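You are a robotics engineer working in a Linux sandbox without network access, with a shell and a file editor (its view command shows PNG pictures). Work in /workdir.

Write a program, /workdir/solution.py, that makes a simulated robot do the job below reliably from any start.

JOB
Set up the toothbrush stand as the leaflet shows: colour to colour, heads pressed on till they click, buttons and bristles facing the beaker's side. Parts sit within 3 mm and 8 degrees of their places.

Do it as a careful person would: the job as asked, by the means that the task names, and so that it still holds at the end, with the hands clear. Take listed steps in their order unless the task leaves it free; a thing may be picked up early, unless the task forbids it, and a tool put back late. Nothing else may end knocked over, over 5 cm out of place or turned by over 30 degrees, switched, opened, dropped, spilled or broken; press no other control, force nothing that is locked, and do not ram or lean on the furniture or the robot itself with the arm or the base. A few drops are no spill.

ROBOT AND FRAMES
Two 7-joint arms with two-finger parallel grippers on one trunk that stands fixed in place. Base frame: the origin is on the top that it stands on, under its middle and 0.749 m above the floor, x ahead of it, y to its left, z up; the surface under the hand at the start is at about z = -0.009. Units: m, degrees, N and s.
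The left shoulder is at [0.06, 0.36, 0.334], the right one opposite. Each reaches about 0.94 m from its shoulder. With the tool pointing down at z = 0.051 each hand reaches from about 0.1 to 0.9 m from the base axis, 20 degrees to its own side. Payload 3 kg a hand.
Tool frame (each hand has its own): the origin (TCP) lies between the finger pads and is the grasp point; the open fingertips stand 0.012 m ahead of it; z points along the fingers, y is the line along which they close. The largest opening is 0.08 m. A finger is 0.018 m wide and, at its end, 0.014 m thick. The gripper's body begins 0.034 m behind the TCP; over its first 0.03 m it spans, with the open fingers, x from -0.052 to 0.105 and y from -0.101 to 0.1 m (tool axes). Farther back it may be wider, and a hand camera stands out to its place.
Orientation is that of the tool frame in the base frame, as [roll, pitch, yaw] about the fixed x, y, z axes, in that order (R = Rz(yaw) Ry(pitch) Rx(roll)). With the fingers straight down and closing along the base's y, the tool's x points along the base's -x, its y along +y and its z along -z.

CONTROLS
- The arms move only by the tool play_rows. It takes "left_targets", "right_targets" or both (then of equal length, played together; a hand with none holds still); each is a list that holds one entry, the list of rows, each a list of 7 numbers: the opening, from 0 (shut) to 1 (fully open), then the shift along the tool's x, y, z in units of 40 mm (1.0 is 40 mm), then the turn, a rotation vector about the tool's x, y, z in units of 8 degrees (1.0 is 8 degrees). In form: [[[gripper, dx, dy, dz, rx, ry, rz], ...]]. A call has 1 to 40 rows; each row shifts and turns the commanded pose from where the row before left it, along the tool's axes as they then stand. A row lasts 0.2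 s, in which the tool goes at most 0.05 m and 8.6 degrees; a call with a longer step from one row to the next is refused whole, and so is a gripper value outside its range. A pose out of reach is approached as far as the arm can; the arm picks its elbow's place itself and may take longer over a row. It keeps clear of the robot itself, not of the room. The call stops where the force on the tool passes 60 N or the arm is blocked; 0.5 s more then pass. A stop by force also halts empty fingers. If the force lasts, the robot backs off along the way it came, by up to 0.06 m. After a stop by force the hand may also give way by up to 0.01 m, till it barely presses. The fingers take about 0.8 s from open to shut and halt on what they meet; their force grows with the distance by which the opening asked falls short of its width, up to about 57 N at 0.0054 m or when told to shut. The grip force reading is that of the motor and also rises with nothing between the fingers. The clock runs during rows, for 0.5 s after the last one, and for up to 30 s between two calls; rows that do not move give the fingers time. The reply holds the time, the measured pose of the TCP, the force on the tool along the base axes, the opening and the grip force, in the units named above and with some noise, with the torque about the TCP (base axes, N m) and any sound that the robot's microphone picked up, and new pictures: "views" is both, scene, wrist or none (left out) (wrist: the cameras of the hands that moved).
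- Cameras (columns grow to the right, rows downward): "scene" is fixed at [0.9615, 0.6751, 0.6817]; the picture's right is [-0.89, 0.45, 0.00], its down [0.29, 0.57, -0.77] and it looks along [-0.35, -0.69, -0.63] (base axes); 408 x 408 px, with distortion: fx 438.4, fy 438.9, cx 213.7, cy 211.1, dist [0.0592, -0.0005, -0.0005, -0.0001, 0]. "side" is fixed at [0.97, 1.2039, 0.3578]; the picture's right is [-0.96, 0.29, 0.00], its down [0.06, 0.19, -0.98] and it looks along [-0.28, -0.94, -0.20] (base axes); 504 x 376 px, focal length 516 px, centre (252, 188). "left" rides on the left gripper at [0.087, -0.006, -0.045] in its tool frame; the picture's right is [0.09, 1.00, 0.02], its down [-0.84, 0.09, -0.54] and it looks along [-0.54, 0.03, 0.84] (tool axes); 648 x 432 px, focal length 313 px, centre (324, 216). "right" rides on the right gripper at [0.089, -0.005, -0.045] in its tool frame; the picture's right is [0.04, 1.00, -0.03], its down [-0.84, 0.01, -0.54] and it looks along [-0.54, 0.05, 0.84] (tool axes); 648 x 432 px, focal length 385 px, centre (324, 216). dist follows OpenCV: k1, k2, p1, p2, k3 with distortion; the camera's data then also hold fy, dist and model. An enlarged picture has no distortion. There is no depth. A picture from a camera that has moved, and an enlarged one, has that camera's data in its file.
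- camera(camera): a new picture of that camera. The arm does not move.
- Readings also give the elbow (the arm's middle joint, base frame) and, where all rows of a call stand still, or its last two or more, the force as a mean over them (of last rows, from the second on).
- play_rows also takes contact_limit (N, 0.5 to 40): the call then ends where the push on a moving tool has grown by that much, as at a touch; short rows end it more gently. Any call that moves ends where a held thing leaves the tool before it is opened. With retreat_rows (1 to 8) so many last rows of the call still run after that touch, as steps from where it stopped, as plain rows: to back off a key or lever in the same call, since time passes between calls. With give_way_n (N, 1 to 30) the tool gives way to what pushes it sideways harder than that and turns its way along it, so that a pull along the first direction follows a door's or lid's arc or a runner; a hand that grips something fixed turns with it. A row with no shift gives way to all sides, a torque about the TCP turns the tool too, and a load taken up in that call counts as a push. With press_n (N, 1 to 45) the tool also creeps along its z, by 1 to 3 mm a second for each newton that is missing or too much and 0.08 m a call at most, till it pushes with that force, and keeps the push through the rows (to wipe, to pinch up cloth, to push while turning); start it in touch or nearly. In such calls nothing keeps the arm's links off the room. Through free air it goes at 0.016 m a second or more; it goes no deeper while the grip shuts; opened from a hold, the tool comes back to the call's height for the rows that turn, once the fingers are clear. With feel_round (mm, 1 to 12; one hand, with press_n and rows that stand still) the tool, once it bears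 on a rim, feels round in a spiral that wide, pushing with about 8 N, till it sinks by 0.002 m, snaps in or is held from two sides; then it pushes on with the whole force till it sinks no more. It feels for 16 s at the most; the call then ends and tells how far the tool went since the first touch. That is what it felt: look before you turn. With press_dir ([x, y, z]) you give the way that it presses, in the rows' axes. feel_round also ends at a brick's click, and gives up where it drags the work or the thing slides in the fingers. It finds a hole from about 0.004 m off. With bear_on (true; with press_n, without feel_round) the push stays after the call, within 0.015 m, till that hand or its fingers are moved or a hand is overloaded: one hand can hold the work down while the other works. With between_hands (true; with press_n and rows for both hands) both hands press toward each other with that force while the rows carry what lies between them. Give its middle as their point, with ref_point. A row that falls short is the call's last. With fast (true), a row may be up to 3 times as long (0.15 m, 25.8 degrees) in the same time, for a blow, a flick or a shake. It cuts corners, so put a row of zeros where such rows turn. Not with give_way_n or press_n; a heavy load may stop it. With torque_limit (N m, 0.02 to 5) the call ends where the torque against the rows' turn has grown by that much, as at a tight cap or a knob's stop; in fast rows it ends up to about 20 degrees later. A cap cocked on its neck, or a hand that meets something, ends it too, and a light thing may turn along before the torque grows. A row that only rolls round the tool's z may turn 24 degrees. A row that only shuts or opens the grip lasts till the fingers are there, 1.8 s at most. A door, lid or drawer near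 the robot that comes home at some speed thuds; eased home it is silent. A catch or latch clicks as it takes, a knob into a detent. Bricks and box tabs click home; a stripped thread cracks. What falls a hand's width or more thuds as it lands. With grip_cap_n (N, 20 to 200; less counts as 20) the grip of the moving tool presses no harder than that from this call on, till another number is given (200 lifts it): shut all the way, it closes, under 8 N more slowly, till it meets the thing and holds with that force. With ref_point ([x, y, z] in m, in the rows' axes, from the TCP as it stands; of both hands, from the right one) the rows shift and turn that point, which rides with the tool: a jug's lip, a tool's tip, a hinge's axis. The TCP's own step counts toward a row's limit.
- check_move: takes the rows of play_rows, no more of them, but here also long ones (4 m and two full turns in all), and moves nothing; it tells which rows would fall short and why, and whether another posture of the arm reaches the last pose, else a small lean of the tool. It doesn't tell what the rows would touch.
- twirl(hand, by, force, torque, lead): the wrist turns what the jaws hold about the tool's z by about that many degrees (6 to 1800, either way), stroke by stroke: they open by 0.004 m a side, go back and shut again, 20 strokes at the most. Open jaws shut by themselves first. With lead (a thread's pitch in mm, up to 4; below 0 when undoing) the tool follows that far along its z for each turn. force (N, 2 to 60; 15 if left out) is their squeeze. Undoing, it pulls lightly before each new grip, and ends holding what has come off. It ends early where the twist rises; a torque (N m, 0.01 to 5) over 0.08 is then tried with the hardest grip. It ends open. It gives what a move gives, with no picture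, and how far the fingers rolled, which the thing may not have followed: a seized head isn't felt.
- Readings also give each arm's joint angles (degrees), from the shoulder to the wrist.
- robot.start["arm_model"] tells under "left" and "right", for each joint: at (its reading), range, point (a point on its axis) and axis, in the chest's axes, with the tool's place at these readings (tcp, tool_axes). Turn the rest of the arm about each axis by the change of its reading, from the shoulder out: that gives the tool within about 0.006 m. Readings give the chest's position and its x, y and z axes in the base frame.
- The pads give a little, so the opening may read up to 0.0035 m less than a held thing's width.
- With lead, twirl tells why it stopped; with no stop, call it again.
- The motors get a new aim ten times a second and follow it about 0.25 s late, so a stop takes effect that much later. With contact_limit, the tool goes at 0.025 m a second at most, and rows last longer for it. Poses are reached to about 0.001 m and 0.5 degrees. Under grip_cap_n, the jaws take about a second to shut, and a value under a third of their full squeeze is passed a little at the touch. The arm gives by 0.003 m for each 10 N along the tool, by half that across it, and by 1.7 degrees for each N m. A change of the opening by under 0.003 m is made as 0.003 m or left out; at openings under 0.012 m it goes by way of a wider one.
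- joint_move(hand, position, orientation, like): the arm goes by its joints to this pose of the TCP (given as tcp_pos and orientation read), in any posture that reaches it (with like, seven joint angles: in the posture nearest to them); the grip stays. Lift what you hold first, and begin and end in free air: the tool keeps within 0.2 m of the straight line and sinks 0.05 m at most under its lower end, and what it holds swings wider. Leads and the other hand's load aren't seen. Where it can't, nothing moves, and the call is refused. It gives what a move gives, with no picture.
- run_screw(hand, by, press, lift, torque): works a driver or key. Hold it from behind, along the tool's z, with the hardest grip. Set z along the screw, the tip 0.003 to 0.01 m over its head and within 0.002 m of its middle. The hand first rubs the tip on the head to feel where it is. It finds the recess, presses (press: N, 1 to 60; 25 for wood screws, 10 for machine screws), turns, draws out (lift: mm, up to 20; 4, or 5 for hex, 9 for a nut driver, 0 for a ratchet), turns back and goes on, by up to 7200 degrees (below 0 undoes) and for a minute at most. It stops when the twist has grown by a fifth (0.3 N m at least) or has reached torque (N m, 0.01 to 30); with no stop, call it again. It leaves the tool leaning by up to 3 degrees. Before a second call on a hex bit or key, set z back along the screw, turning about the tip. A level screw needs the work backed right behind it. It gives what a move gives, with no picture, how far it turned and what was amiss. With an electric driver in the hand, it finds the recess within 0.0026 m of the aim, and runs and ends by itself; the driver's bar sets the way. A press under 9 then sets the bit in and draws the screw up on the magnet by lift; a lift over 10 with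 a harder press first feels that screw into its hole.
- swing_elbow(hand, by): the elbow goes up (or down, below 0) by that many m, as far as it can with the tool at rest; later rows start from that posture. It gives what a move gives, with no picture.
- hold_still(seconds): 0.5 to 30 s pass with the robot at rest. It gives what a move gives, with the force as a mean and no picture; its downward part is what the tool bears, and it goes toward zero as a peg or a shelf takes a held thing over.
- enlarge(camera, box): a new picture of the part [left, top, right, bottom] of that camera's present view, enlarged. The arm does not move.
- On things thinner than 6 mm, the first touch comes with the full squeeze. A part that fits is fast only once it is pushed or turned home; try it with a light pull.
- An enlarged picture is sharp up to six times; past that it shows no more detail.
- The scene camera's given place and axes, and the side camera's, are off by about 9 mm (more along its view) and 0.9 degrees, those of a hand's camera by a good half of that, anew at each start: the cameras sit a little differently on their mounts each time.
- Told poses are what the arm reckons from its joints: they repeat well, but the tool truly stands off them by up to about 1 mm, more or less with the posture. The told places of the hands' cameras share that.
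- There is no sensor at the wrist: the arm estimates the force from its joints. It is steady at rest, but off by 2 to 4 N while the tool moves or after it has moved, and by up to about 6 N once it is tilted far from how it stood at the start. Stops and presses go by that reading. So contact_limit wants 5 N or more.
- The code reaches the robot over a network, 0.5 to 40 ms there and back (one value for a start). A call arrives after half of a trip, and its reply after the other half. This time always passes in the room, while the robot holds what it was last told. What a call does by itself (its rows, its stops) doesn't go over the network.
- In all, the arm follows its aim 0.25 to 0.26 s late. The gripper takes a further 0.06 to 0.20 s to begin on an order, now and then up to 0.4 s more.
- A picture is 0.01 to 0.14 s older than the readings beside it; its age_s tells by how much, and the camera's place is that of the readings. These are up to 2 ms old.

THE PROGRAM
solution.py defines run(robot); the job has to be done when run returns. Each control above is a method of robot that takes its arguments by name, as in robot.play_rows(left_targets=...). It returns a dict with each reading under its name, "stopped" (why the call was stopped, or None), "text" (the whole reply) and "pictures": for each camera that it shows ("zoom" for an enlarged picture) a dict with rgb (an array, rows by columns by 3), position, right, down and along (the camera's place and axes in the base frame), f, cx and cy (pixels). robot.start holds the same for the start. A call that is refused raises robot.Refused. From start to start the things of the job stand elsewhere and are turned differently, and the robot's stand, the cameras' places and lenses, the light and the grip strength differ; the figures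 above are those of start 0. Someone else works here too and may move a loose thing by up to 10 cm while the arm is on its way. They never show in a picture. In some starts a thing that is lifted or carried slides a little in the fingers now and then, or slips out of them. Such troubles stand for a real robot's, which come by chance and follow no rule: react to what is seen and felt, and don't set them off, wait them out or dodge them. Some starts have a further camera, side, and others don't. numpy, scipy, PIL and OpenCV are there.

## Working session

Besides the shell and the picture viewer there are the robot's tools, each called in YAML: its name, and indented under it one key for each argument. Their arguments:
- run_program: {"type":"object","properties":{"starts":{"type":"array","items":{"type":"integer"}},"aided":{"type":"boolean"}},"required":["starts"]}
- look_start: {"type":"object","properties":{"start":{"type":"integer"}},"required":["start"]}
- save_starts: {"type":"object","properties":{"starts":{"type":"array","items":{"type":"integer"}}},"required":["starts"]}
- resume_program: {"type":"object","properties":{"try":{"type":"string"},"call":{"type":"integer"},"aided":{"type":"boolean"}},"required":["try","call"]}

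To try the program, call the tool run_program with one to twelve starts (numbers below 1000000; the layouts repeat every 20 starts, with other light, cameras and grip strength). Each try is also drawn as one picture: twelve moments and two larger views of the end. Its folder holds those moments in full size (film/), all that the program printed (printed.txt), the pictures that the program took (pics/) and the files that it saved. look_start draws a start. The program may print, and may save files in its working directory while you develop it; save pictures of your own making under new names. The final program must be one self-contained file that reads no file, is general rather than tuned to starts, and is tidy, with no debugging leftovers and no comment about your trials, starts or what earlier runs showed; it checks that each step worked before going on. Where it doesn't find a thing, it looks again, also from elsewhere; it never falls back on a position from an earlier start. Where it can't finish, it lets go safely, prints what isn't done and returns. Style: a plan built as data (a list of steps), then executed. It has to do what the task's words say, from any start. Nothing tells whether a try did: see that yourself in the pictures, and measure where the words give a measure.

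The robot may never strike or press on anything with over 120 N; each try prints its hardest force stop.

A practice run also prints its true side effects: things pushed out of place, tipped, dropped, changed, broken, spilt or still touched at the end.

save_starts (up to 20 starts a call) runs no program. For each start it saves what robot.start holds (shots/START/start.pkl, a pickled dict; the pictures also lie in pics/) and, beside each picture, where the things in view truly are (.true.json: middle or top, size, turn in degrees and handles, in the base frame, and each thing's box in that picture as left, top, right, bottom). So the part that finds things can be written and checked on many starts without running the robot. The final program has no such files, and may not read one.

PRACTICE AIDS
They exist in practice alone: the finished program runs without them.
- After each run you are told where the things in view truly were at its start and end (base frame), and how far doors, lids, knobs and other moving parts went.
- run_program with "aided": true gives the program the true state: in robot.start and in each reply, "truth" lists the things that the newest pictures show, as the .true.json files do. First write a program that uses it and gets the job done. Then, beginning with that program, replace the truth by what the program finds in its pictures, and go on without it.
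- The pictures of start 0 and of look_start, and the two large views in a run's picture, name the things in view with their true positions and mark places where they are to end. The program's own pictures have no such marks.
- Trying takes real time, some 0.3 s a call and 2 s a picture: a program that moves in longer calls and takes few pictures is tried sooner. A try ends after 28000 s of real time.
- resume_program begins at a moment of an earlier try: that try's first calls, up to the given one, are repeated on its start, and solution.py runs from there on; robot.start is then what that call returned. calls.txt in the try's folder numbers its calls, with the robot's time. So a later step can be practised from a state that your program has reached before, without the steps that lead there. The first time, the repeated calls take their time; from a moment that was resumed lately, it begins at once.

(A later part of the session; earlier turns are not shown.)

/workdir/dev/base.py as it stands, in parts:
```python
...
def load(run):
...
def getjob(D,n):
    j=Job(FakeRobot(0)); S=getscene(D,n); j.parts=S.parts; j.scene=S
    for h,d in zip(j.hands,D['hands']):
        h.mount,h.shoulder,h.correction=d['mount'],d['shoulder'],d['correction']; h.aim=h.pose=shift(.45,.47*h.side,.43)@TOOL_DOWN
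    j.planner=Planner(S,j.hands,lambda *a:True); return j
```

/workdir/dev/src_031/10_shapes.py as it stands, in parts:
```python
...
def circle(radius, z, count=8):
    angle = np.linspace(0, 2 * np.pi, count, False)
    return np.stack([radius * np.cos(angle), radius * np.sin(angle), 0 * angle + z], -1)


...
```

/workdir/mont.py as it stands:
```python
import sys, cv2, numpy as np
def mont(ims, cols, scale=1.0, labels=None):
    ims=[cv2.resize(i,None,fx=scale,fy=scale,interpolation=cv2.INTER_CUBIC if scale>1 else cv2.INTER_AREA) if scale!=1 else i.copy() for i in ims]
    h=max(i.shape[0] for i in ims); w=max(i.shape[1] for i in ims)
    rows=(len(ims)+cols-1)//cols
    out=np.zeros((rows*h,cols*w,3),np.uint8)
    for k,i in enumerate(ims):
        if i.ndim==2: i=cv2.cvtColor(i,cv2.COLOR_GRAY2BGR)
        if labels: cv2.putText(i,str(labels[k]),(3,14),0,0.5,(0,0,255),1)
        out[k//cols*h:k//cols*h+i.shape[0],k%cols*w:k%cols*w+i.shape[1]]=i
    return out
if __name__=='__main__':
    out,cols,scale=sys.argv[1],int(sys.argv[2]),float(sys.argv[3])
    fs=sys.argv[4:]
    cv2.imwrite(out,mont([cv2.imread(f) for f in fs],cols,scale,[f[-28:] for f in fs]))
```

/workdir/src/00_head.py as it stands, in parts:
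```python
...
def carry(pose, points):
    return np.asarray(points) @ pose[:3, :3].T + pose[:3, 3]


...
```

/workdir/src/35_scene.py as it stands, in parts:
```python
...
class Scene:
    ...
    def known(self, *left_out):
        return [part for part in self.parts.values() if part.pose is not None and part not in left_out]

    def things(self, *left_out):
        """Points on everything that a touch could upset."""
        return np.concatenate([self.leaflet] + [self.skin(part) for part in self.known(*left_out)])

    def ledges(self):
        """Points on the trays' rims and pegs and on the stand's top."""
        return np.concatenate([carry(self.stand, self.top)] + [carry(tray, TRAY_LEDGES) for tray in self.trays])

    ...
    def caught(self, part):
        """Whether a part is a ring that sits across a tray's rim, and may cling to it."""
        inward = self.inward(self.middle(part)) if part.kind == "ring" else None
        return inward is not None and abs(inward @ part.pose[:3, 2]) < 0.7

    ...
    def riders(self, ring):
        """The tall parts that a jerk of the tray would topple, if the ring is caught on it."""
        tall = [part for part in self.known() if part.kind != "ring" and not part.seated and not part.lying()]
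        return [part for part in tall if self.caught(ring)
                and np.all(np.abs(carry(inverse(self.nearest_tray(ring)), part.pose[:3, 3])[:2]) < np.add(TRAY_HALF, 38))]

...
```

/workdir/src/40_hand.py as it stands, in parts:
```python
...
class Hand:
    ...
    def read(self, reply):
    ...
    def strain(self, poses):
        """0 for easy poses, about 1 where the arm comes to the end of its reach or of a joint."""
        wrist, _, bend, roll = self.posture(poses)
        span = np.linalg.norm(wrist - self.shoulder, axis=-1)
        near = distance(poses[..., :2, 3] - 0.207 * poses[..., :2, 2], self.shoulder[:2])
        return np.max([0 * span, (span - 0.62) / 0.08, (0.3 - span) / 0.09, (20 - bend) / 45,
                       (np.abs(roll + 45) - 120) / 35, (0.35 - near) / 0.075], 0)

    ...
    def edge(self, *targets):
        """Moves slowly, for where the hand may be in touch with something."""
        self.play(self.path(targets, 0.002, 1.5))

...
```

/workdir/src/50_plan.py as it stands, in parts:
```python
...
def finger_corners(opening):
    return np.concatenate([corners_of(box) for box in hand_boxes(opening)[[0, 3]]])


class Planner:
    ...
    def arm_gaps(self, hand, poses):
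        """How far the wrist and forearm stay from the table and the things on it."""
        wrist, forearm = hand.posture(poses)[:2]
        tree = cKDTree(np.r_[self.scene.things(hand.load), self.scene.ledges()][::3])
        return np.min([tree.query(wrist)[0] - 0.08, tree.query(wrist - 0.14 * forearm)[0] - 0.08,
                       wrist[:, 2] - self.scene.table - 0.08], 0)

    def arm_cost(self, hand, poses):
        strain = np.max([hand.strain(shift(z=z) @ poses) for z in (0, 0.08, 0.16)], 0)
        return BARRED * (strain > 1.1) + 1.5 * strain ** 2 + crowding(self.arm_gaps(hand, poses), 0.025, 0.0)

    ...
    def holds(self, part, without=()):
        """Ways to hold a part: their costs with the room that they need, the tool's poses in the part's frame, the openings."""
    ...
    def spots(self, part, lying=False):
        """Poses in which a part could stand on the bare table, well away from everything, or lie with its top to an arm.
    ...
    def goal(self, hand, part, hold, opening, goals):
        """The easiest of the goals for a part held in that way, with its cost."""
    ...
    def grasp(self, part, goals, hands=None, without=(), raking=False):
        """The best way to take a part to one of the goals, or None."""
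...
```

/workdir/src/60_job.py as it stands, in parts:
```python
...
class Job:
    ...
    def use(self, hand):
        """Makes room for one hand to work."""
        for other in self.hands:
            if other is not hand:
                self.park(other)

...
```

```bash
cd /workdir && sed -n 292,315p src/60_job.py; cat src/35_scene.py
```

```text
    def let_go(self, hand):
        hand.load.pose, hand.load = hand.pose @ hand.held, None
        hand.set_jaws(hand.release)
        hand.move(*[hand.aim @ shift(z=-z) for z in (0.003, 0.007, 0.012, 0.02, HOVER)], step=0.015)

    def look_in_hand(self, hand, *framed, shaken=False):
        """Measures how the part sits in the fingers, in which a shaken one may have swung; returns the view."""
        part, pads = hand.load, hand.pose @ shift(z=0.005)
        part.pose = hand.pose @ hand.held
        view = hand.picture(np.concatenate([self.scene.skin(part), *framed]), 0.012)
        self.scene.cover([view], part)
        spread = [0.0015, 0.0005, 0.002, 1.5, 3, 3 if part.kind in ("handle", "tube") else 0.01]
        fits = {swing: self.scene.measure(part, pads @ turn(y=swing) @ inverse(pads) @ part.pose, [view], spread, 0.003, 6, pads)
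                for swing in ((0, -4, 4, -8, 8, -13, 13) if shaken else (0,))}
        pose, share = fits[max(fits, key=lambda swing: fits[swing][1] - abs(swing) / 400)]
        change = inverse(hand.pose) @ pose @ inverse(hand.held)
        note("in hand %.2f" % share, change[:3, 3] * 1e3, turn_of(change), "w %.1f" % (hand.width * 1e3))
        if share < 0.4:
            raise Setback(f"the {part} is not seen in the fingers")
        part.pose, hand.held = pose, inverse(hand.pose) @ pose
        return view

    def look_at_seat(self, hand, shaken=False):


# ---------------------------------------------------------------- the scene

class Part:
    """A loose part of the set. Its pose is None while its place is not known."""

    def __init__(self, kind, colour):
        self.kind, self.colour, self.shape = kind, colour, SHAPES[kind]
        self.pose, self.last, self.hue, self.seated = None, None, 44.0, False
        self.paint = colour if colour in PAINTS else "warm"

    def __str__(self):
        return f"{self.kind} ({self.colour})" if self.colour else self.kind

    def looks(self, lying=False):
        looks = LYING_HEAD if lying and self.kind == "head" else LOOKS[self.kind]
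        return [(self.paint if paint == "own" else paint, weight, points) for paint, weight, points in looks]

    def tilt(self):
        return angle_between(self.pose[:3, 2], UP)

    def lying(self):
        return self.tilt() > 45

    def lose(self):
        self.last, self.pose, self.seated = self.pose[:3, 3], None, False

    def swap(self, other):
        self.pose, self.hue, other.pose, other.hue = other.pose, other.hue, self.pose, self.hue


class Scene:
    """What is known of the table: the stand, the parts, and the trays and leaflet that are in the way."""

    def __init__(self, parts, stand, scale, stand_views):
        self.parts, self.stand, self.scale = parts, stand, scale
        self.table = stand[2, 3] - STAND_HEIGHT * scale
        self.trays, self.walls, self.edge = [], [], None
        self.leaflet = self.spots = np.zeros((0, 3))
        top = grid(np.linspace(-66, 66, 34), np.linspace(-118, 118, 60), [0])
        holes = [(x, y, 16) for x, y in SOCKETS] + list(WELLS.values())
        self.top = scale * top[np.all([np.hypot(top[:, 0] - x, top[:, 1] - y) > r + 1 for x, y, r in holes], 0)]
        hues = [hue_at(stand_views, self.on_stand(oval(x, y, 17, 19)[0])) for x, y in SOCKETS]
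        self.order = min(itertools.permutations(COLOURS),
                         key=lambda order: sum(wrap(hue - HUES[colour]) ** 2 for hue, colour in zip(hues, order)))

    def on_stand(self, points):
        return carry(self.stand @ sized(self.scale), points)

    def seat(self, part):
        """The pose in which a part is to end."""
        if part.kind in STATIONS:
            place = carry(self.parts["handle", part.colour].pose, UP * STATIONS[part.kind] * self.scale)
            return frame(place, self.stand[:3, :3])
        place = WELLS[part.kind] if part.kind in WELLS else SOCKETS[self.order.index(part.colour)]
        return self.stand @ shift(*self.scale * np.array([*place[:2], -DEPTHS[part.kind]]))

    def carries(self, part):
        return part.kind == "handle" and self.parts["ring", part.colour].seated

    def skin(self, part, pose=None):
        return carry(part.pose if pose is None else pose, part.shape.skin * self.scale)

    def middle(self, part, pose=None):
        return carry(part.pose if pose is None else pose, UP * part.shape.height * self.scale / 2)

    def known(self, *left_out):
        return [part for part in self.parts.values() if part.pose is not None and part not in left_out]

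    def things(self, *left_out):
        """Points on everything that a touch could upset."""
        return np.concatenate([self.leaflet] + [self.skin(part) for part in self.known(*left_out)])

    def ledges(self):
        """Points on the trays' rims and pegs and on the stand's top."""
        return np.concatenate([carry(self.stand, self.top)] + [carry(tray, TRAY_LEDGES) for tray in self.trays])

    def ground(self, points):
        """The height of the table, tray or stand under each point."""
        height = np.full(np.shape(points)[:-1], self.table)
        surfaces = [(tray, TRAY_HALF, self.table + TRAY_FLOOR) for tray in self.trays]
        for placed, half, level in surfaces + [(self.stand @ sized(self.scale), STAND_HALF, self.stand[2, 3])]:
            height[np.all(np.abs(carry(inverse(placed), points)[..., :2]) < half, -1)] = level
        return height

    def inward(self, place):
        """From a place on a tray's rim, the way into the tray; None elsewhere."""
        for tray in self.trays:
            local, inner = carry(inverse(tray), place)[:2], np.subtract(TRAY_HALF, 12)
            way = np.clip(local, -inner, inner) - local
            if 2 < np.linalg.norm(way) < 18 and place[2] < self.table + 0.02:
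                return unit(tray[:3, :2] @ way)
        return None

    def caught(self, part):
        """Whether a part is a ring that sits across a tray's rim, and may cling to it."""
        inward = self.inward(self.middle(part)) if part.kind == "ring" else None
        return inward is not None and abs(inward @ part.pose[:3, 2]) < 0.7

    def nearest_tray(self, part):
        return min(self.trays, key=lambda tray: distance(tray[:3, 3], part.pose[:3, 3]))

    def riders(self, ring):
        """The tall parts that a jerk of the tray would topple, if the ring is caught on it."""
        tall = [part for part in self.known() if part.kind != "ring" and not part.seated and not part.lying()]
        return [part for part in tall if self.caught(ring)
                and np.all(np.abs(carry(inverse(self.nearest_tray(ring)), part.pose[:3, 3])[:2]) < np.add(TRAY_HALF, 38))]

    def overview(self, views):
        self.cover(views)
        return Chart(views, (-0.1, -0.8), (1.0, 0.8), 0.005)

    def follow_stand(self, views):
        """Finds the stand anew if it has been moved, and takes its parts along; returns whether it is seen."""
        def fitted(pose, slack):
            def to_camera(x, view):
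                k = 3 + 2 * views.index(view)
                return shift(*x[k:k + 2]) @ inverse(view.pose) @ pose @ shift(*x[:2]) @ turn(z=x[2]) @ sized(self.scale)

            spread = [slack, slack, 500 * slack] + [0.6 * MM] * (2 * len(views))
            x, share, _ = align_widely(views, STAND, to_camera, spread, slack, 4, 0.7)
            return pose @ shift(*x[:2]) @ turn(z=x[2]), share

        self.cover(views)
        pose, share = fitted(self.stand, 0.003)
        if share < 0.55:
            self.cover(views, *self.known())
            found = find_stand(views, self.stand[2, 3])
            if not found:
                return False
            pose = fitted(shift(z=self.stand[2, 3] - found[0][2, 3]) @ upright(found[0]), 0.005)[0]
        note("follow stand %.2f" % share, (pose[:3, 3] - self.stand[:3, 3]) * 1e3, turn_of(inverse(self.stand) @ pose))
        if distance(carry(pose, self.top), carry(self.stand, self.top)).max() > 2.5 * MM:
            for part in self.known():
                part.pose = pose @ inverse(self.stand) @ part.pose if part.seated else part.pose
            self.stand = pose
        return True

    def find_leaflet(self, views):
        self.leaflet, self.walls = np.zeros((0, 3)), []
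        width = np.linspace(-190, 190, 7)
        looks = [("pale", 1.0, np.r_[grid([-10], width, [0]), grid([-60, -120], [-190, 190], [0])]),
                 ("pale", -1.0, np.r_[grid([20], width, [0]), grid([-20, -60], [-235, 235], [0])])]
        placings = [shift(z=self.table + 0.004) @ turn(z=a) @ turn(y=LEAFLET_SLOPE) for a in range(-88, 90, 4)]
        score, pose = self.overview(views).find(looks, MM, placings, 1, 0.1)[0]

        def board(x):
            foot = shift(x[0], x[1]) @ frame(pose[:3, 3]) @ turn(z=x[2])
            return foot @ frame(axes=pose[:3, :3]) @ turn(y=x[3]) @ sized(MM * (1 + x[4]))

        if score > 0.3:
            x = align_widely(views, LEAFLET, lambda x, view: inverse(view.pose) @ board(x),
                             [0.01, 0.01, 3, 3, 0.04], 0.01, 2, 0.7)[0]
            self.leaflet = carry(board(x), grid(np.linspace(-300, 0, 21), np.linspace(-210, 210, 29), [2]))
            self.walls = [self.leaflet]

    def find_trays(self, views):
        """Finds the trays in the views; those out of sight stay as they were last seen."""
        looks = [("table", 1.0, border(148, 120)), ("table", -1.0, border(102, 80)), ("pale", -0.5, border(60, 40))]
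        placings = [shift(z=self.table + TRAY_RIM) @ turn(z=heading(self.stand[:3, 0]) + a) for a in range(-88, 90, 4)]
        taken, found = np.r_[self.leaflet, self.stand[None, :3, 3]][:, :2], []
        guesses = self.overview(views).find(looks, MM, placings, 4, 0.18)
        masks = [view.painted("table") for view in views]
        for _, pose in guesses:
            def tray(x, pose=pose):
                return pose @ shift(x[0], x[1]) @ turn(z=x[2]) @ np.diag([MM * (1 + x[3]), MM * (1 + x[4]), MM, 1])

            rim = carry(pose, border(*TRAY_HALF) * MM)
            in_view = np.mean([view.shows(view.project(rim)) for view in views]) > (0.75 if self.trays else 0.3)
            if in_view and len(found) < 2 and distance(taken, pose[:2, 3]).min() > 0.1:
                x, share, _ = align_widely(masks, TRAY, lambda x, view: inverse(view.pose) @ tray(x),
                                           [0.01, 0.01, 4, 0.06, 0.06], 0.012, 4)
                note("tray", "%.2f" % share, tray(x)[:3, 3] * 1e3)
                found += [tray(x)] * int(share > 0.52)
        kept = [old for old in self.trays if all(distance(old[:3, 3], new[:3, 3]) > 0.18 for new in found)]
        self.trays = (found + kept)[:2]

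    def find_table(self, views):
        """Finds the table's outline and the bare places on it."""
        chart = self.overview(views)
        bare = cv2.erode(np.uint8(chart.layer("table", self.table) > 0.35), np.ones((5, 5)))
        labels = cv2.connectedComponents(bare)[1]
        bare = np.uint8(np.bincount(labels.ravel(), bare.ravel())[labels] * chart.cell ** 2 > 0.03)
        inside = [np.argwhere(bare) * chart.cell + chart.low, self.ledges()[:, :2]]
        self.edge = cv2.convexHull(np.float32(np.concatenate(inside)))
        spots = np.argwhere(cv2.erode(bare, np.ones((13, 13)))[::6, ::6]) * 6 * chart.cell + chart.low
        self.spots = np.c_[spots, np.full(len(spots), self.table)]

    def fit(self, part, pose, views, spread, reach, tries=0, pivot=None):
        """The part's pose near the given one, and the share of its outline that the views confirm."""
        pivot = frame(self.middle(part, pose), pose[:3, :3]) if pivot is None else pivot
        local = inverse(pivot) @ pose
        slack = [0.6 * MM] * (2 * len(views) if len(views) > 1 else 0)

        def to_camera(x, view):
            k = 6 + 2 * views.index(view)
            return shift(*x[k:k + 2]) @ inverse(view.pose) @ pivot @ nudge(x) @ local @ sized(self.scale)

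        x, share, _ = align_widely(views, part.shape, to_camera, [*spread, *slack], reach, tries, 0.8)
        return pivot @ nudge(x) @ local, share

    def settle(self, part, view):
        """Takes a part that seems nearly upright in a view to stand flat, and to rest on the ground if it is near to it."""
        middle, flat = self.middle(part), upright(part.pose)
        if part.tilt() < (6 if part.kind == "ring" else 2.5) or self.caught(part):
            part.pose = shift(*middle - self.middle(part, flat)) @ flat
        sight, rise = middle - view.pose[:3, 3], self.ground(middle) - self.skin(part)[:, 2].min()
        if -3.5 * MM < rise < 8 * MM if part.lying() else -3.5 * MM < rise < 2.5 * MM and part.tilt() < 1 and not self.caught(part):
            part.pose = shift(*sight * rise / min(sight[2], -0.03)) @ part.pose
        if part.kind == "ring" and part.lying() and self.trays and (self.nearest_tray(part)[:3, 3] - middle) @ part.pose[:3, 2] < 0:
            # Its faces look alike; if it has tipped off a rim, its top is toward the tray.
            part.pose = part.pose @ shift(z=part.shape.height * self.scale) @ turn(x=180)

    def cover(self, views, *left_out):
        points = np.concatenate([self.things(*left_out), carry(self.stand, self.top)])
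        for view in views:
            view.hide(points, self.walls)

    def likeness(self, part, pose, views):
        """How well the paints agree with the part being in that pose."""
        total = 0.0
        for paint, weight, points in part.looks(pose[2, 2] < 0.7):
            points = carry(pose @ sized(self.scale), points)
            found = np.concatenate([sample(view.paint(paint), view.project(points))
                                    [view.sees(carry(inverse(view.pose), points))] for view in views])
            total += weight * found.sum() / (len(found) + 0.5)
        if part.kind == "ring":
            total *= ramp(np.mean([self.near_wall(part, pose, view) for view in views]), 0.1, 0.5)
        return total

    def near_wall(self, ring, pose, view):
        """How much of a ring's colour is on its near side, where a handle without it shows its white collar."""
        facing = pose @ turn(z=heading(carry(inverse(pose), view.pose[:3, 3])))
        points = carry(facing @ sized(self.scale), grid([7.2], [-2, 0, 2], [5.5, 7.5]))
        return sample(view.paint(ring.paint), view.project(points)).mean()

    def panel_turn(self, pose, views):
        """The turn about a handle's axis that best explains where its white panel is seen, and how much that gains."""
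        angles = np.arange(0, 360, 5)
        heights = np.array([10, 18, 104, 110, 31, 38, 45, 52, 59, 66, 72, 93])[:, None]
        points, normals = printed(SHAPES["handle"].lofts[0], heights, angles)
        points, normals = carry(pose @ sized(self.scale), points), normals @ pose[:3, :3].T
        white = np.zeros(len(angles))
        for view in views:
            seen = view.sees(carry(inverse(view.pose), points).reshape(-1, 3)).reshape(points.shape[:2])
            weight = seen * ramp((unit(view.pose[:3, 3] - points) * normals).sum(-1), 0.12, 0.6)
            strength = sample(view.paint("strength"), view.project(points))
            if weight.sum() > 3:
                body = np.percentile(strength[weight > 0], 85)
                white += (weight * (ramp(strength, 0.65 * body + 1e-3, 0.4 * body) - 0.4))[4:].mean(0)
        matches = (np.abs(wrap(angles - angles[:, None])) < 35) @ white / 13
        return wrap(angles[np.argmax(matches)]), matches.max() - matches[0]

    def measure(self, part, pose, views, spread, reach, tries, pivot=None):
        """As fit, but a handle is also turned to where its panel is seen."""
        pose, share = self.fit(part, pose, views, spread, reach, tries, pivot)
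        if part.kind == "handle":
            angle, gain = self.panel_turn(pose, views)
            note("   panel", angle, "%.2f" % gain)
            if gain > (0.12 if len(views) == 1 else 0.04):
                return self.fit(part, pose @ turn(z=angle), views, [*spread[:5], 5], reach, tries, pivot)
        return pose, share

    def shown(self, part, pose, views, least=0.4):
        """Those of the views that show enough of a part, the sharpest first."""
        views = [view for view in views if view.sees(carry(inverse(view.pose), self.skin(part, pose))).mean() > least]
        return sorted(views, key=lambda view: distance(view.pose[:3, 3], pose[:3, 3]) / view.f)

    def examine(self, part, pose, views):
        """Refines a guess of a part's pose; returns how convincing it is, and the pose."""
        lean = 5 if pose[2, 2] < 0.998 or part.kind in ("ring", "beaker") else 1
        spread = [0.003, 0.003, 0.002, lean, lean, 12]
        pose, share = self.measure(part, pose, views, spread, 0.003, 8 if len(views) == 1 else 2)
        return share * min(1.0, self.likeness(part, pose, views) / 0.45), pose

    def placings(self, part, lying):
        """The ways in which a part may rest on the table, a tray or the stand."""
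        turns = {"head": range(0, 360, 30), "tube": range(0, 180, 15)}.get(part.kind, [0])
        level = self.table + TRAY_FLOOR * 0.7
        if not lying:
            return [shift(z=level) @ turn(z=a) for a in turns]
        levels, rolls = [level, self.stand[2, 3]], [180] if part.kind == "head" else turns[::3]
        side = [shift(z=z + LYING[part.kind] * self.scale) @ turn(z=a) @ turn(y=-90) @ turn(z=roll)
                for z in levels for a in range(0, 360, 10) for roll in rolls]
        return side + [shift(z=levels[1]) @ turn(z=a) for a in turns]

    def search(self, views, centre, closer, thorough):
        """Checks the loose parts round a place, then looks there for the missing ones; if thorough, also for fallen ones.

        closer(points, margin) gives an enlarged view of some points.
        """
        for part in self.known():
            self.cover(views, part)
            showing = self.shown(part, part.pose, views, 0.6)
            if not part.seated and len(showing) > 1 and self.examine(part, part.pose, showing[:4])[0] < 0.55:
                note("lost", part)
                part.lose()
        sought = [part for part in self.parts.values() if part.pose is None]
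        bands = self.on_stand(np.concatenate([oval(x, y, 17, 19)[0] for x, y in SOCKETS]))
        for lying, kind in itertools.product((False, True)[:1 + thorough], ("handle", "tube", "beaker", "head", "ring")):
            missing = [part for part in sought if part.kind == kind and part.pose is None]
            if missing:
                for view in views:
                    view.hide(np.concatenate([self.things(), bands]), self.walls)
                chart = Chart(views, centre[:2] - 0.28, centre[:2] + 0.28, 0.002)
                refuted = []
                for part in missing:
                    self.find(part, chart, lying, closer, refuted if kind == "head" else [])
        for part in sought:
            if part.kind == "handle" and part.pose is not None:
                self.cover(views, part)
                angle, gain = self.panel_turn(part.pose, self.shown(part, part.pose, views, 0.2))
                part.pose = part.pose @ turn(z=angle * (gain > 0.1))
        for kind in ("handle", "ring"):
            orange, yellow = self.parts[kind, "orange"], self.parts[kind, "yellow"]
            if orange.hue > yellow.hue and not (orange.seated or yellow.seated):
                orange.swap(yellow)

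    def vacant(self, part, pose):
        """Whether a part could be there: over the table, and in no other thing."""
        middle, skin = self.middle(part, pose), cKDTree(self.skin(part, pose))
        if any(np.median(skin.query(self.skin(other))[0]) < 4 * MM for other in self.known() if other.kind == part.kind):
            return False
        return (cv2.pointPolygonTest(self.edge, middle[:2].tolist(), True) > -0.03
                and middle[2] > self.ground(middle) - 0.012 and np.all(distance(self.things(), middle) > 0.0035))

    def in_seat(self, part, views):
        """A guess (score, pose) that a part which was last seen near its seat is in it, if that looks likely."""
        if part.last is None or part.kind in STATIONS and not self.parts["handle", part.colour].seated:
            return []
        seat = self.seat(part) @ shift(z=14 * self.scale * (part.kind == "head"))
        poses = [seat @ turn(z=a) for a in range(0, 360, 20)]
        score, pose = max(((self.likeness(part, pose, views), pose) for pose in poses), key=lambda guess: guess[0])
        return [(score, pose)] if score > 0.25 and distance(part.last, seat[:3, 3]) < 0.1 else []

    def find(self, part, chart, lying, closer, refuted):
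        self.cover(chart.views)
        centred = shift(z=-part.shape.height * self.scale / 2)
        placings = [shift(*(p @ centred)[:2, 3]) @ p for p in self.placings(part, lying)]
        guesses = [(score, guess) for score, guess in chart.find(part.looks(lying), self.scale, placings, 9, 0.014)
                   if score > 0.25 and self.vacant(part, guess)]
        for score, guess in self.in_seat(part, chart.views) + guesses[:5]:
            views = self.shown(part, guess, chart.views)[:4]
            if len(views) < 2 or score in refuted:
                continue
            quality, pose = self.examine(part, guess, views)
            note(" ", part, "%.2f" % score, "%.2f" % quality, pose[:3, 3] * 1e3, pose[2, 2].round(2))
            needed = 0.7
            if quality > 0.35 and (quality < 0.75 or lying or part.kind in STATIONS):
                close = closer(self.skin(part, pose), 0.015)
                self.cover([close])
                if self.shown(part, pose, [close]):
                    views, needed = [close], 0.6
                    quality, pose = self.examine(part, pose, views)
                    note("     closer %.2f" % quality, pose[:3, 3] * 1e3, pose[2, 2].round(2))
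            if quality > needed and self.vacant(part, pose):
                part.pose = pose
                self.settle(part, views[0])
                part.hue = hue_at(chart.views, carry(pose @ sized(self.scale), part.looks()[0][2]))
                return
            refuted.append(score)
```

```bash
cd /workdir && cat src/40_hand.py; cat dev/base.py; cat dev/harness.py; cat sm.sh lg.sh
```

```text
# ---------------------------------------------------------------- arms

TOOL_DOWN = frame(axes=np.diag([-1.0, 1.0, -1.0]))
FULL_OPENING, SHUT = 0.08, 0.004
FINGERTIP = 0.012


class Hand:
    """One arm with its gripper and camera."""

    def __init__(self, robot, name):
        self.robot, self.name = robot, name
        self.side = 1 if name == "left" else -1
        self.shoulder = np.add(robot.start["chest position"], robot.start["arm_model"][name]["point"][0])
        self.clicked = False
        self.read(robot.start)
        self.aim, self.opening = self.pose, self.width
        picture = robot.start["pictures"].get(name) or robot.camera(camera=name)["pictures"][name]
        first = View(picture)
        self.mount, self.f, self.size = inverse(self.pose) @ first.told, first.f, first.size
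        self.correction, self.balance = np.eye(4), np.ones(3)
        self.load = self.held = self.release = None

    def read(self, reply):
        def own(key):
            return np.array(reply[f"{self.name}_{key}"])

        self.reply = reply
        self.pose = frame(own("tcp_pos"), Rotation.from_euler("xyz", own("orientation"), degrees=True).as_matrix())
        self.force, self.width, self.joints = own("force"), float(own("width")), own("joint angles")
        self.clicked |= any(sound in (reply.get("heard") or "") for sound in ("snap", "click"))

    def empty(self):
        return self.width < 2.5 * MM

    def posture(self, poses):
        """For tool poses, with the elbow up: the wrist's place, the forearm's direction, the wrist's bend and roll."""
        x, z, tip = (poses[..., :3, i] for i in (0, 2, 3))
        forearm = usual = unit((tip - self.shoulder) * (1, 1, 0)) - 0.3 * UP
        for _ in range(6):
            outward = unit(across(forearm, z) * np.sign(dot(across(forearm, z), usual)) + 0.05 * across(usual, z))
            wrist = tip - 0.207 * z - 0.088 * outward - self.shoulder
            span = np.clip(np.linalg.norm(wrist, axis=-1, keepdims=True), 0.1, 0.719)
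            at_wrist = np.arccos((span ** 2 + 0.3928 ** 2 - 0.3266 ** 2) / (2 * span * 0.3928))
            rise = np.arcsin(unit(wrist)[..., 2:]) - at_wrist - np.radians(12.1)
            forearm = unit(wrist * (1, 1, 0)) * np.cos(rise) + UP * np.sin(rise)
        bend = np.degrees(np.arctan2(dot(forearm, outward), dot(forearm, z)))[..., 0]
        roll = np.arctan2(dot(np.cross(outward, x), z), -dot(outward, x))[..., 0]
        return wrist + self.shoulder, forearm, bend, wrap(self.side * np.degrees(roll) + 45) - 45

    def strain(self, poses):
        """0 for easy poses, about 1 where the arm comes to the end of its reach or of a joint."""
        wrist, _, bend, roll = self.posture(poses)
        span = np.linalg.norm(wrist - self.shoulder, axis=-1)
        near = distance(poses[..., :2, 3] - 0.207 * poses[..., :2, 2], self.shoulder[:2])
        return np.max([0 * span, (span - 0.62) / 0.08, (0.3 - span) / 0.09, (20 - bend) / 45,
                       (np.abs(roll + 45) - 120) / 35, (0.35 - near) / 0.075], 0)

    def path(self, targets, step=0.045, swing=8.0):
        """Poses in short steps along straight lines through the targets, rolling the way the wrist has room."""
        poses, roll = [self.aim], self.joints[6]
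        for target in targets:
            start = poses[-1]
            change = inverse(start) @ target
            lean = unit(np.cross(UP, change[:3, 2])) * angle_between(UP, change[:3, 2])
            new_roll = self.posture(target)[3]
            expected = self.side * (roll - new_roll)
            twist = turn_of(turn(*-lean) @ change)[2]
            if abs(twist) > 10:
                twist = expected + wrap(twist - expected)
            count = int(max(np.linalg.norm(change[:3, 3]) / step, np.hypot(np.linalg.norm(lean), twist) / swing)) + 1
            poses += [start @ shift(*t * change[:3, 3]) @ turn(*t * lean) @ turn(z=t * twist)
                      for t in np.arange(1, count + 1) / count]
            roll = new_roll
        return poses

    def rows(self, poses):
        changes = [inverse(a) @ b for a, b in zip(poses, poses[1:])]
        grip = np.clip(self.opening / FULL_OPENING, 0, 1)
        rows = [np.r_[grip, c[:3, 3] / 0.04, turn_of(c) / 8].tolist() for c in changes]
        return {f"{self.name}_targets": [rows]}

    def reaches(self, *targets):
        poses = self.path(targets, 0.1, 25)
        try:
            reply = self.robot.check_move(**self.rows(poses[:-1:len(poses) // 40 + 1] + poses[-1:]))
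        except self.robot.Refused:
            return False
        return "fall short" not in reply["text"]

    def play(self, poses, **options):
        """Follows the poses; returns why the arm stopped early, if it did."""
        for first in range(0, len(poses) - 1, 40):
            batch = poses[first:first + 41]
            try:
                self.read(self.robot.play_rows(**self.rows(batch), **options))
            except self.robot.Refused as refusal:
                raise Setback(f"the {self.name} arm refused a move: {refusal}") from refusal
            self.aim = self.pose if self.reply["stopped"] else batch[-1]
            if self.reply["stopped"]:
                return self.reply["stopped"]
        return None

    def move(self, *targets, step=0.045):
        """Moves through free air and comes to rest."""
        for _ in range(3):
            stopped = self.play(self.path(targets + targets[-1:] * 2, step))
            if stopped:
                raise Setback(f"the {self.name} arm {stopped}")
            if self.load and self.empty():
                raise Setback(f"the {self.load} has slipped out")
            miss = inverse(self.aim) @ self.pose
            if np.linalg.norm(miss[:3, 3]) < 3 * MM and np.linalg.norm(turn_of(miss)) < 1.5:
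                self.aim = self.aim @ nudge(0.3 * np.r_[miss[:3, 3], turn_of(miss)])
                return
            note("resync", miss[:3, 3] * 1e3, turn_of(miss), self.joints)
            self.aim, targets = self.pose, targets[-1:]
            if np.linalg.norm(miss[:3, 3]) > 0.04:
                break
        raise Setback(f"the {self.name} arm fell short")

    def edge(self, *targets):
        """Moves slowly, for where the hand may be in touch with something."""
        self.play(self.path(targets, 0.002, 1.5))

    def unwind(self, target):
        """Goes to the target by the joints, in a posture like the one at the start."""
        orientation = Rotation.from_matrix(target[:3, :3]).as_euler("xyz", degrees=True)
        self.read(self.robot.joint_move(hand=self.name, position=target[:3, 3].tolist(), orientation=orientation.tolist(),
                                        like=list(self.robot.start[f"{self.name}_joint angles"])))
        self.aim = self.pose

    def feel(self, target, step=0.003):
        """Moves straight toward the target till something is met; returns how far short of it that was."""
        start = self.aim
        way = unit(target[:3, 3] - start[:3, 3])
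        if not self.play(self.path([target], step), contact_limit=6.5):
            return 0.0
        short = (target[:3, 3] - self.pose[:3, 3]) @ way
        self.aim = shift(*-short * way) @ target
        return short

    def press(self, force, poses):
        """Pushes along the fingers with a force while following the poses."""
        self.play(poses, press_n=force)
        self.aim = self.aim @ shift(z=(inverse(self.aim) @ self.pose)[2, 3])

    def ease(self):
        self.press(2, [self.aim] * 9)

    def set_jaws(self, opening, **options):
        self.opening = opening
        return self.play([self.aim] * 3, **options)

    def tune(self, correction, views, white):
        """Adopts the camera's true mounting, and balances its colours on points of the stand that its views show."""
        for view in views:
            view.pose = view.told @ correction
        colour = colour_at(views, white) / STAND_TINT
        self.correction, self.balance = correction, self.balance * colour[1] / colour
        for view in views:
            view.balance = self.balance

    def camera_pose(self, pose=None):
        return (self.pose if pose is None else pose) @ self.mount @ self.correction

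    def facing(self, target, distance, bearing, dip):
        """The tool pose from which the camera looks at the target along a bearing, dipping below the level."""
        eye = self.camera_pose(np.eye(4))
        pose = turn(z=bearing) @ turn(y=dip - 90 + angle_between(eye[:3, 2], UP)) @ TOOL_DOWN
        return shift(*target - carry(pose @ eye, (0, 0, distance))) @ pose

    def picture(self, points=None, margin=0.0):
        """A picture enlarged so that it just holds the points and a margin round them."""
        low, span = np.zeros(2), self.size
        if points is not None:
            seen = carry(inverse(self.camera_pose()), np.reshape(points, (-1, 3)))
            depth = np.maximum(seen[:, 2:], 0.02)
            pixels = self.size / 2 + self.f * seen[:, :2] / depth
            first = np.clip((pixels - self.f * margin / depth).min(0), 0, self.size)
            last = np.clip((pixels + self.f * margin / depth).max(0), 0, self.size)
            span = np.ceil(self.size * max(1 / 6, *(last - first) / self.size))
            low = np.clip(np.round((first + last - span) / 2), 0, self.size - span)
        reply = self.robot.enlarge(camera=self.name, box=[int(v) for v in (*low, *low + span)])
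        fingers = [carry(self.pose, corners_of(box + [[-MM], [MM]])) for box in hand_boxes(self.width)[:6]]
        return View(reply["pictures"]["zoom"], self.correction, fingers, self.balance)
import glob,pickle,sys,time,json,os
sys.path.insert(0,'/workdir')
from mont import mont
for _f in sorted(glob.glob('/workdir/src/*.py')): exec(compile(open(_f).read(),_f,'exec'))
np.set_printoptions(precision=2,suppress=True,linewidth=170)
def draw(view,items,scale=1):
    im=cv2.resize(view.rgb[:,:,::-1].copy(),None,fx=scale,fy=scale,interpolation=cv2.INTER_CUBIC)
    for shape,pose in items:
        _,px,n=outline(view,shape,inverse(view.pose)@pose)
        for p in (px+0.5)*scale-0.5: cv2.circle(im,tuple(np.round(p*8).astype(int)),8,(0,255,0),-1,cv2.LINE_AA,3)
    return im
NOTES=[]
def note(*a): NOTES.append(' '.join(str(x) for x in a))
def mkparts(): return {(k,c):Part(k,c) for k,c in [(k,c) for k in('handle','ring','head') for c in COLOURS]+[('beaker',None),('tube',None)]}
def mkview(l,c=np.eye(4),w=.08): return View(l['pic'],c,[carry(l['pose'],corners_of(b+np.array([[-1],[1]])*MM)) for b in hand_boxes(w)[:6]])
NAMES={'handle':'toothbrush handle','ring':'marker ring','head':'brush head','beaker':'rinsing beaker','tube':'travel toothpaste'}
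def errors(S,T):
    o=[]
    for (k,c),p in S.parts.items():
        ts=[t for t in T if t['name']==NAMES[k]]
        if p.pose is None: o.append(f'{p} MISSING'); continue
        m=S.middle(p)+(p.pose[:3,0]*1.5*S.scale if k=='head' else 0)
        t=ts[COLOURS.index(c)] if k in('handle','ring') and len(ts)==4 else min(ts,key=lambda t:np.linalg.norm(m-t['centre']))
        e=(m-t['centre'])*1e3; y=wrap(heading(p.pose[:3,1])-t['yaw'],180 if k=='tube' else 360) if k in('handle','head','tube') else 0
        if np.abs(e).max()>2.2 or abs(y)>8 or abs(p.tilt()-t['tilt'])>5: o.append(f'{p} {e} yaw {y:.0f} tilt {p.tilt():.0f}/{t["tilt"]}')
    return o
def load(run):
    D=pickle.load(open(f'/workdir/runs/{run}/data.pkl','rb')); fs=sorted(glob.glob(f'/workdir/runs/{run}/pics/*_zoom.png'),key=lambda f:int(os.path.basename(f).split('_')[0]))
    for v,f in zip(D['views'],fs): v['file']=f
    D['n0']=n0=[v['n'] for v in D['views'] if v['stand'] is not None][0]
    if 'balance' not in D['hands'][0]:
        S=getscene(D,n0)
        for h,name in zip(D['hands'],('left','right')):
            V=[getview(D,k) for k in range(n0-12,n0)]; c=colour_at([v for v in V if v.info['hand']==name],S.on_stand(circle(10,-8)+(*WELLS['beaker'][:2],0)))/STAND_TINT
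            h['balance']=c[1]/c
    return D
def getview(D,n):
    v=[v for v in D['views'] if v['n']==n][0]
    t=v['told']; pic=dict(rgb=cv2.imread(v['file'])[:,:,::-1].copy(),position=t[:3,3],right=t[:3,0],down=t[:3,1],along=t[:3,2],f=v['f'],cx=v['centre'][0]+.5,cy=v['centre'][1]+.5)
    h=D['hands'][v['hand']=='right']; V=View(pic,h['correction'],v['fingers'],h.get('balance',np.ones(3))); V.info=v; return V
def getscene(D,n):
    v=[v for v in D['views'] if v['n']==n][0]
    S=Scene.__new__(Scene); vars(S).update(D['scene']); S.parts=mkparts()
    for k,(p,s,h) in v['parts'].items(): S.parts[k].pose,S.parts[k].seated,S.parts[k].hue=p,s,h
    if v['stand'] is not None: S.stand=v['stand']
    if v.get('trays') is not None: S.trays=v['trays']
    return S
def overlay(D,n,S=None):
    V=getview(D,n); S=S or getscene(D,n)
    im=draw(V,[(p.shape,p.pose@sized(S.scale)) for p in S.known()]+[(TRAY,t) for t in S.trays])
    cv2.putText(im,str(n),(5,20),0,.7,(0,0,255),2); return im
def sheet(ims,cols,out='/tmp/o.png',w=640):
    ims=[cv2.resize(i,(w,w*i.shape[0]//i.shape[1]),interpolation=cv2.INTER_AREA) for i in ims]
    h=max(i.shape[0] for i in ims); ims=[cv2.copyMakeBorder(i,0,h-i.shape[0],0,0,0) for i in ims]
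    ims+=[0*ims[0]]*(-len(ims)%cols)
    cv2.imwrite(out,np.vstack([np.hstack(ims[i:i+cols]) for i in range(0,len(ims),cols)]))
class FakeRobot:
    class Refused(Exception): pass
    def __init__(s,n=0): s.start=pickle.load(open(f'/workdir/shots/{n}/start.pkl','rb'))
    def check_move(s,**k): return dict(text='ok')
def getjob(D,n):
    j=Job(FakeRobot(0)); S=getscene(D,n); j.parts=S.parts; j.scene=S
    for h,d in zip(j.hands,D['hands']):
        h.mount,h.shoulder,h.correction=d['mount'],d['shoulder'],d['correction']; h.aim=h.pose=shift(.45,.47*h.side,.43)@TOOL_DOWN
    j.planner=Planner(S,j.hands,lambda *a:True); return j


import pickle, time, traceback
np.set_printoptions(precision=1,suppress=True,linewidth=170)
_LOG=open('log.txt','w'); _R=[]
def note(*a):
    print('[%d p%d]'%(_R[0].calls,_R[0].pics) if _R else '',*a,file=_LOG,flush=True)
    if a and str(a[0]) in('STEP','SETBACK','look','pick') or str(a[0]).startswith('in hand'): _compare(a[0])
_NAMES={'handle':'toothbrush handle','ring':'marker ring','head':'brush head','beaker':'rinsing beaker','tube':'travel toothpaste'}
_J=[]; _SAID={}
def _compare(tag):
    T=_R[0].truth; j=_J[0]
    if not T or not j.scene or tag in('STEP','pick'): return
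    for t in T:
        ks=[p for p in j.scene.known() if _NAMES[p.kind]==t['name']]
        if t['name'] not in _NAMES.values(): continue
        d=min([distance(j.scene.middle(p),t['centre']) for p in ks]+[9])
        key=tuple(np.round(t['centre'],2))
        if d>.004 and key not in _SAID: _SAID[key]=1; print('      TRUTH off by %d:'%(d*1e3),t['name'],t['centre'],t['yaw'],t['tilt'],file=_LOG,flush=True)
_LAST={}
def _moves(T):
    if not _J: return
    j=_J[0]; held=[_NAMES[h.load.kind] for h in j.hands if h.load]
    for h in j.hands:
        if h.load and T:
            p=h.pose@h.held; m=j.scene.middle(h.load,p)+p[:3,0]*1.5e-3*(h.load.kind=='head'); ts=[t for t in T if t['name'] in held]
            if ts:
                t=min(ts,key=lambda t:distance(t['centre'],m)); e=(t['centre']-m)@h.pose[:3,:3]*1e3; y=wrap(t['yaw']-heading(p[:3,1]),SYMMETRY[h.load.kind])*(SYMMETRY[h.load.kind]>90)
                if np.abs(e).max()>2.2 or abs(y)>4 or abs(t['tilt']-angle_between(p[:3,2],UP))>2: note('      TRUTH in hand',e,'yaw %.0f tilt %d'%(y,t['tilt']))
    for name in {t['name'] for t in T or []}:
        now=[t for t in T if t['name']==name]; old=_LAST.setdefault(name,[]); full=4 if name in list(_NAMES.values())[:3] else 1
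        for t in now:
            if any(distance(o['centre'],t['centre'])<.0025 for o in old): continue
            gone=[o for o in old if all(distance(o['centre'],n['centre'])>=.0025 for n in now)]
            if len(old)==full and gone:
                o=min(gone,key=lambda o:distance(o['centre'],t['centre'])); old.remove(o)
                if name not in held and not o.get('held'): note('      TRUTH moved',name,o['centre'],o['yaw'],'->',t['centre'],t['yaw'],t['tilt'])
            old.append(dict(t,held=name in held))
_MAXP=180
class _Abort(BaseException): pass
class _Robot:
    def __init__(s,r): s.r=r; s.start=r.start; s.Refused=r.Refused; s.calls=0; s.pics=0; s.truth=None; s.aided='truth' in r.start; s.views=[]
    def __getattr__(s,n):
        def f(**k):
            s.calls+=1
            if s.pics>_MAXP or s.calls>1500: raise _Abort()
            rep=getattr(s.r,n)(**k)
            if rep.get('pictures'): s.pics+=1; s.truth=rep.get('truth'); _moves(s.truth)
            if rep.get('stopped') and ('contact_limit' not in k or rep['stopped'][:14] not in _SAID or '60 N' in rep['stopped']): _SAID[rep['stopped'][:14]]=1; note('stopped',rep['stopped'])
            if rep.get('heard'): note('heard',rep['heard'])
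            return rep
        return f
_init=Job.__init__
def _init2(self,robot): _init(self,robot); _J.append(self)
Job.__init__=_init2
_pic=Hand.picture
def _pic2(self,*a):
    v=_pic(self,*a); j=_J[0]
    _R[0].views.append(dict(n=_R[0].pics,hand=self.name,told=v.told,cor=self.correction,bal=self.balance,f=v.f,centre=v.centre,fingers=v.fingers,pose=self.pose,width=self.width,held=self.held if self.load else None,load=(self.load.kind,self.load.colour) if self.load else None,truth=_R[0].truth,
        parts={k:(p.pose,p.seated,p.hue) for k,p in j.parts.items()},stand=j.scene.stand if j.scene else None,trays=list(j.scene.trays) if j.scene else None))
    return v
Hand.picture=_pic2
def _judge(end):
    T=max(end,key=len); j=_J[0]; S=j.scene; st=[t for t in T if t['name']=='toothbrush stand'][0]; bad=[]; worst=[0,0]
    F=shift(*st['centre'][:2],st['foot_top_z'][1])@turn(z=st['yaw']-90)
    for (k,c),p in j.parts.items():
        place=WELLS[k][:2] if k in WELLS else SOCKETS[S.order.index(c)]
        m=carry(F,S.scale*np.array([place[0]+1.5*(k=='head'),place[1],STATIONS.get(k,0)-DEPTHS.get(k,19.8)+p.shape.height/2]))
        ts=[t for t in T if t['name']==_NAMES[k]]
        if not ts: bad.append(k); continue
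        t=ts[COLOURS.index(c)] if len(ts)==4 and k!='head' else min(ts,key=lambda t:distance(t['centre'],m))
        e=distance(t['centre'],m)*1e3; y=abs(wrap(t['yaw']-st['yaw'],SYMMETRY[k]))*(SYMMETRY[k]>90); worst=np.maximum(worst,[e,max(y,min(t['tilt'],180-t['tilt']))])
        if e>3 or y>6 or (min(t['tilt'],180-t['tilt']) if k=='ring' else t['tilt'])>6: bad.append('%s %s y%d t%d'%(p,(t['centre']-m)*1e3,y,t['tilt']))
    note('JUDGE',worst,bad)
def _dump(r,j,end=()):
    robot=r.r
    pickle.dump(dict(views=r.views,end=end,start=robot.start.get('truth'),hands=[dict(mount=h.mount,shoulder=h.shoulder,correction=h.correction,balance=h.balance,f=h.f) for h in j.hands],scene={k:v for k,v in vars(j.scene).items() if k!='parts'} if j.scene else None),open('data.pkl','wb'))
_run=run
def run(robot):
    try: _run(r)
    except _Abort: note('ABORT END')
    except Exception: note(traceback.format_exc()); raise
    finally:
        j=_J[0]; end=[]
        if r.aided:
            for cam in('scene','left','right'): end.append(robot.camera(camera=cam)['truth'])
        if end: _judge(end)
        import resource; note('END cpu %.0f rss %d'%(time.process_time()-t0,resource.getrusage(0).ru_maxrss/1e3),[str(p) for p in j.parts.values() if not p.seated])
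        _dump(r,j,end)
# summary of runs: sh sm.sh 014
for d in runs/$1_start*; do echo "== $d"; grep -h "SETBACK\|TRUTH\|JUDGE\|END\|Error\|resync\|detour\|unwind\|aside\|stopped\|lost\|thud" $d/log.txt | sed 's/toothbrush //;s/marker //;s/brush //;s/  */ /g' | cut -c1-${3:-150} | awk -v n=${2:-14} 'NR<=n||/JUDGE|END/'; done
f () 
{ 
    awk -v a=$2 -v b=$3 '{n=substr($1,2)+0; if($1!~/^\[/)n=p; p=n} n>=a&&n<=b' runs/$1/log.txt | sed 's/  */ /g' | cut -c1-140
}
f "$@"
```

```bash
cd /workdir && bash lg.sh 041_start213 325 362 | head -40; cat > /tmp/a.py <<'E'
exec(open('dev/base.py').read())
D=load('041_start213')
j=getjob(D,75); S=j.scene; P=j.planner
for n in range(70,82):
    v=[v for v in D['views'] if v['n']==n][0]; print(n, v['parts'][('ring','orange')][0] is not None)
E
python3 /tmp/a.py
```

```text
[330 p71] look head (yellow) 0.83 0.67 [-0.5 0. 0.2] [0.3 0.1 0.3]
[330 p71] STEP fit ring orange 2.0 507.5 293.9
[330 p71] sits ring (orange) [ 218.9 385.1 -124.2] 0.0 0.0
[334 p71] setting aside tube False
[337 p72] look tube 0.90 0.53 [-0.2 -0.3 0.7] [ 0.2 0. -0. ]
[338 p72] pick tube left 1.5 [464.8 450.1 102.4] lean 15 turn 90 open 19.1
[341 p72] gripped 11.0 of 10.9 0.0 
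[345 p73] in hand 0.92 [-0.2 -0.3 -0.2] [-0.6 0.2 -0.2] w 11.0
[350 p74] look tube 0.91 0.40 [-0.6 -0.9 0.5] [ 0.3 -0.1 -0. ]
[350 p74] STEP fit ring orange 2.5 535.1 293.9
[350 p74] sits ring (orange) [ 218.9 385.1 -124.2] 0.0 0.0
[350 p74] SETBACK there is no way to take the ring (orange)
 TRUTH off by 369: marker ring [0.566, 0.418, 0.005] 10.0 0
[351 p74] STEP fit ring orange 3.5 538.0 293.9
70 True
71 True
72 True
73 True
74 True
75 False
76 False
77 False
78 False
79 False
80 False
81 False
```

```bash
cd /workdir && cat > /tmp/a.py <<'E'
exec(open('dev/base.py').read())
D=load('041_start213')
j=getjob(D,74); S=j.scene; P=j.planner
r=S.parts['ring','orange']
print(r.pose[:3,3], S.caught(r), [str(p) for p in S.riders(r)])
sp=P.spots(r); print('spots',len(sp)//12, len(S.spots))
c,h,o=P.holds(r); print(np.sort(c)[:10])
print(P.grasp(r,sp))
for p in S.known(): print(p,p.pose[:3,3],p.seated)
import matplotlib; matplotlib.use('Agg'); import matplotlib.pyplot as plt
plt.figure(figsize=(12,8))
for pts,c in((S.things(),'r'),(S.ledges(),'k'),(S.spots,'b')): plt.plot(-pts[:,1],pts[:,0],c+'.',ms=2 if c!='b' else 8)
if len(sp): plt.plot(-sp[:,1,3],sp[:,0,3],'go')
e=S.edge[:,0]; plt.plot(-e[:,1],e[:,0])
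plt.axis('equal'); plt.savefig('/tmp/o.png')
E
python3 /tmp/a.py
```

```text
[0.57 0.42 0.  ] True []
spots 79 209
[1.   1.   1.2  1.2  2.06 2.06 3.35 3.35 3.54 3.54]
None
handle (teal) [ 0.45 -0.06  0.  ] True
handle (orange) [ 0.44 -0.01  0.01] True
handle (purple) [0.42 0.05 0.01] True
handle (yellow) [0.41 0.11 0.01] True
ring (teal) [ 0.45 -0.06  0.13] True
ring (orange) [0.57 0.42 0.  ] False
ring (purple) [0.42 0.05 0.12] True
ring (yellow) [0.41 0.11 0.13] True
head (teal) [ 0.59  0.16 -0.  ] False
head (orange) [ 0.5   0.58 -0.  ] False
head (purple) [ 0.38  0.55 -0.  ] False
head (yellow) [ 0.32 -0.35 -0.  ] False
beaker [ 0.61 -0.28 -0.  ] False
tube [ 0.26  0.58 -0.  ] FalseTraceback (most recent call last):
  File "/tmp/a.py", line 10, in <module>
    import matplotlib; matplotlib.use('Agg'); import matplotlib.pyplot as plt
    ^^^^^^^^^^^^^^^^^
ModuleNotFoundError: No module named 'matplotlib'
```

```bash
cd /workdir && cat >> dev/base.py <<'E'
def plan_view(S,extra=(),out='/tmp/o.png'):
    im=np.full((600,1100,3),255,np.uint8); px=lambda p:(int(550-p[1]*650),int(620-p[0]*650))
    for pts,c,r in((S.things(),(0,0,255),1),(S.ledges(),(0,0,0),1),(S.spots,(255,0,0),2),*extra):
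        for p in pts: cv2.circle(im,px(p),r,c,-1)
    cv2.polylines(im,[np.array([px(p) for p in S.edge[:,0]])],True,(120,120,120)); cv2.imwrite(out,im)
E
cat > /tmp/a.py <<'E'
exec(open('dev/base.py').read())
D=load('041_start213')
j=getjob(D,74); S=j.scene; P=j.planner
r=S.parts['ring','orange']
sp=P.spots(r)
c,h,o=P.holds(r)
for hand in j.hands[:1]:
  for i in np.argsort(c)[:10]:
    pose=(r.pose@h[i])[None]
    print(hand.name,'%.1f'%c[i],P.arm_cost(hand,pose),hand.strain(pose),P.arm_gaps(hand,pose),P.goal(hand,r,h[i],o[i],sp)[0], carry(sp[0]@h[i],finger_corners(o[i]))[:,2].min()-S.table)
print(r.pose[2,3]-S.table, S.scale)
plan_view(S,[(sp[:,:3,3],(0,160,0),4)])
E
python3 /tmp/a.py
```

```text
left 1.0 [101.9] [1.13] [0.13] 103.78175989045906 0.0014999999999999996
left 1.0 [0.01] [0.07] [0.13] 103.78175989045906 0.0014999999999999996
left 1.2 [0.01] [0.07] [0.13] 103.78175989045906 0.0014999999999999996
left 1.2 [102.52] [1.3] [0.13] 103.78175989045906 0.0014999999999999996
left 2.1 [0.01] [0.07] [0.13] 103.78175989045906 0.0014999999999999996
left 2.1 [1.37] [0.95] [0.13] 103.78175989045906 0.0014999999999999996
left 3.4 [101.9] [1.13] [0.13] 103.78175989045906 0.0014999999999999996
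left 3.4 [0.01] [0.07] [0.13] 103.78175989045906 0.0014999999999999996
left 3.5 [102.52] [1.3] [0.13] 103.78175989045906 0.0014999999999999996
left 3.5 [0.01] [0.07] [0.13] 103.78175989045906 0.0014999999999999996
0.0047697416249087255 0.0010171103975361708
```

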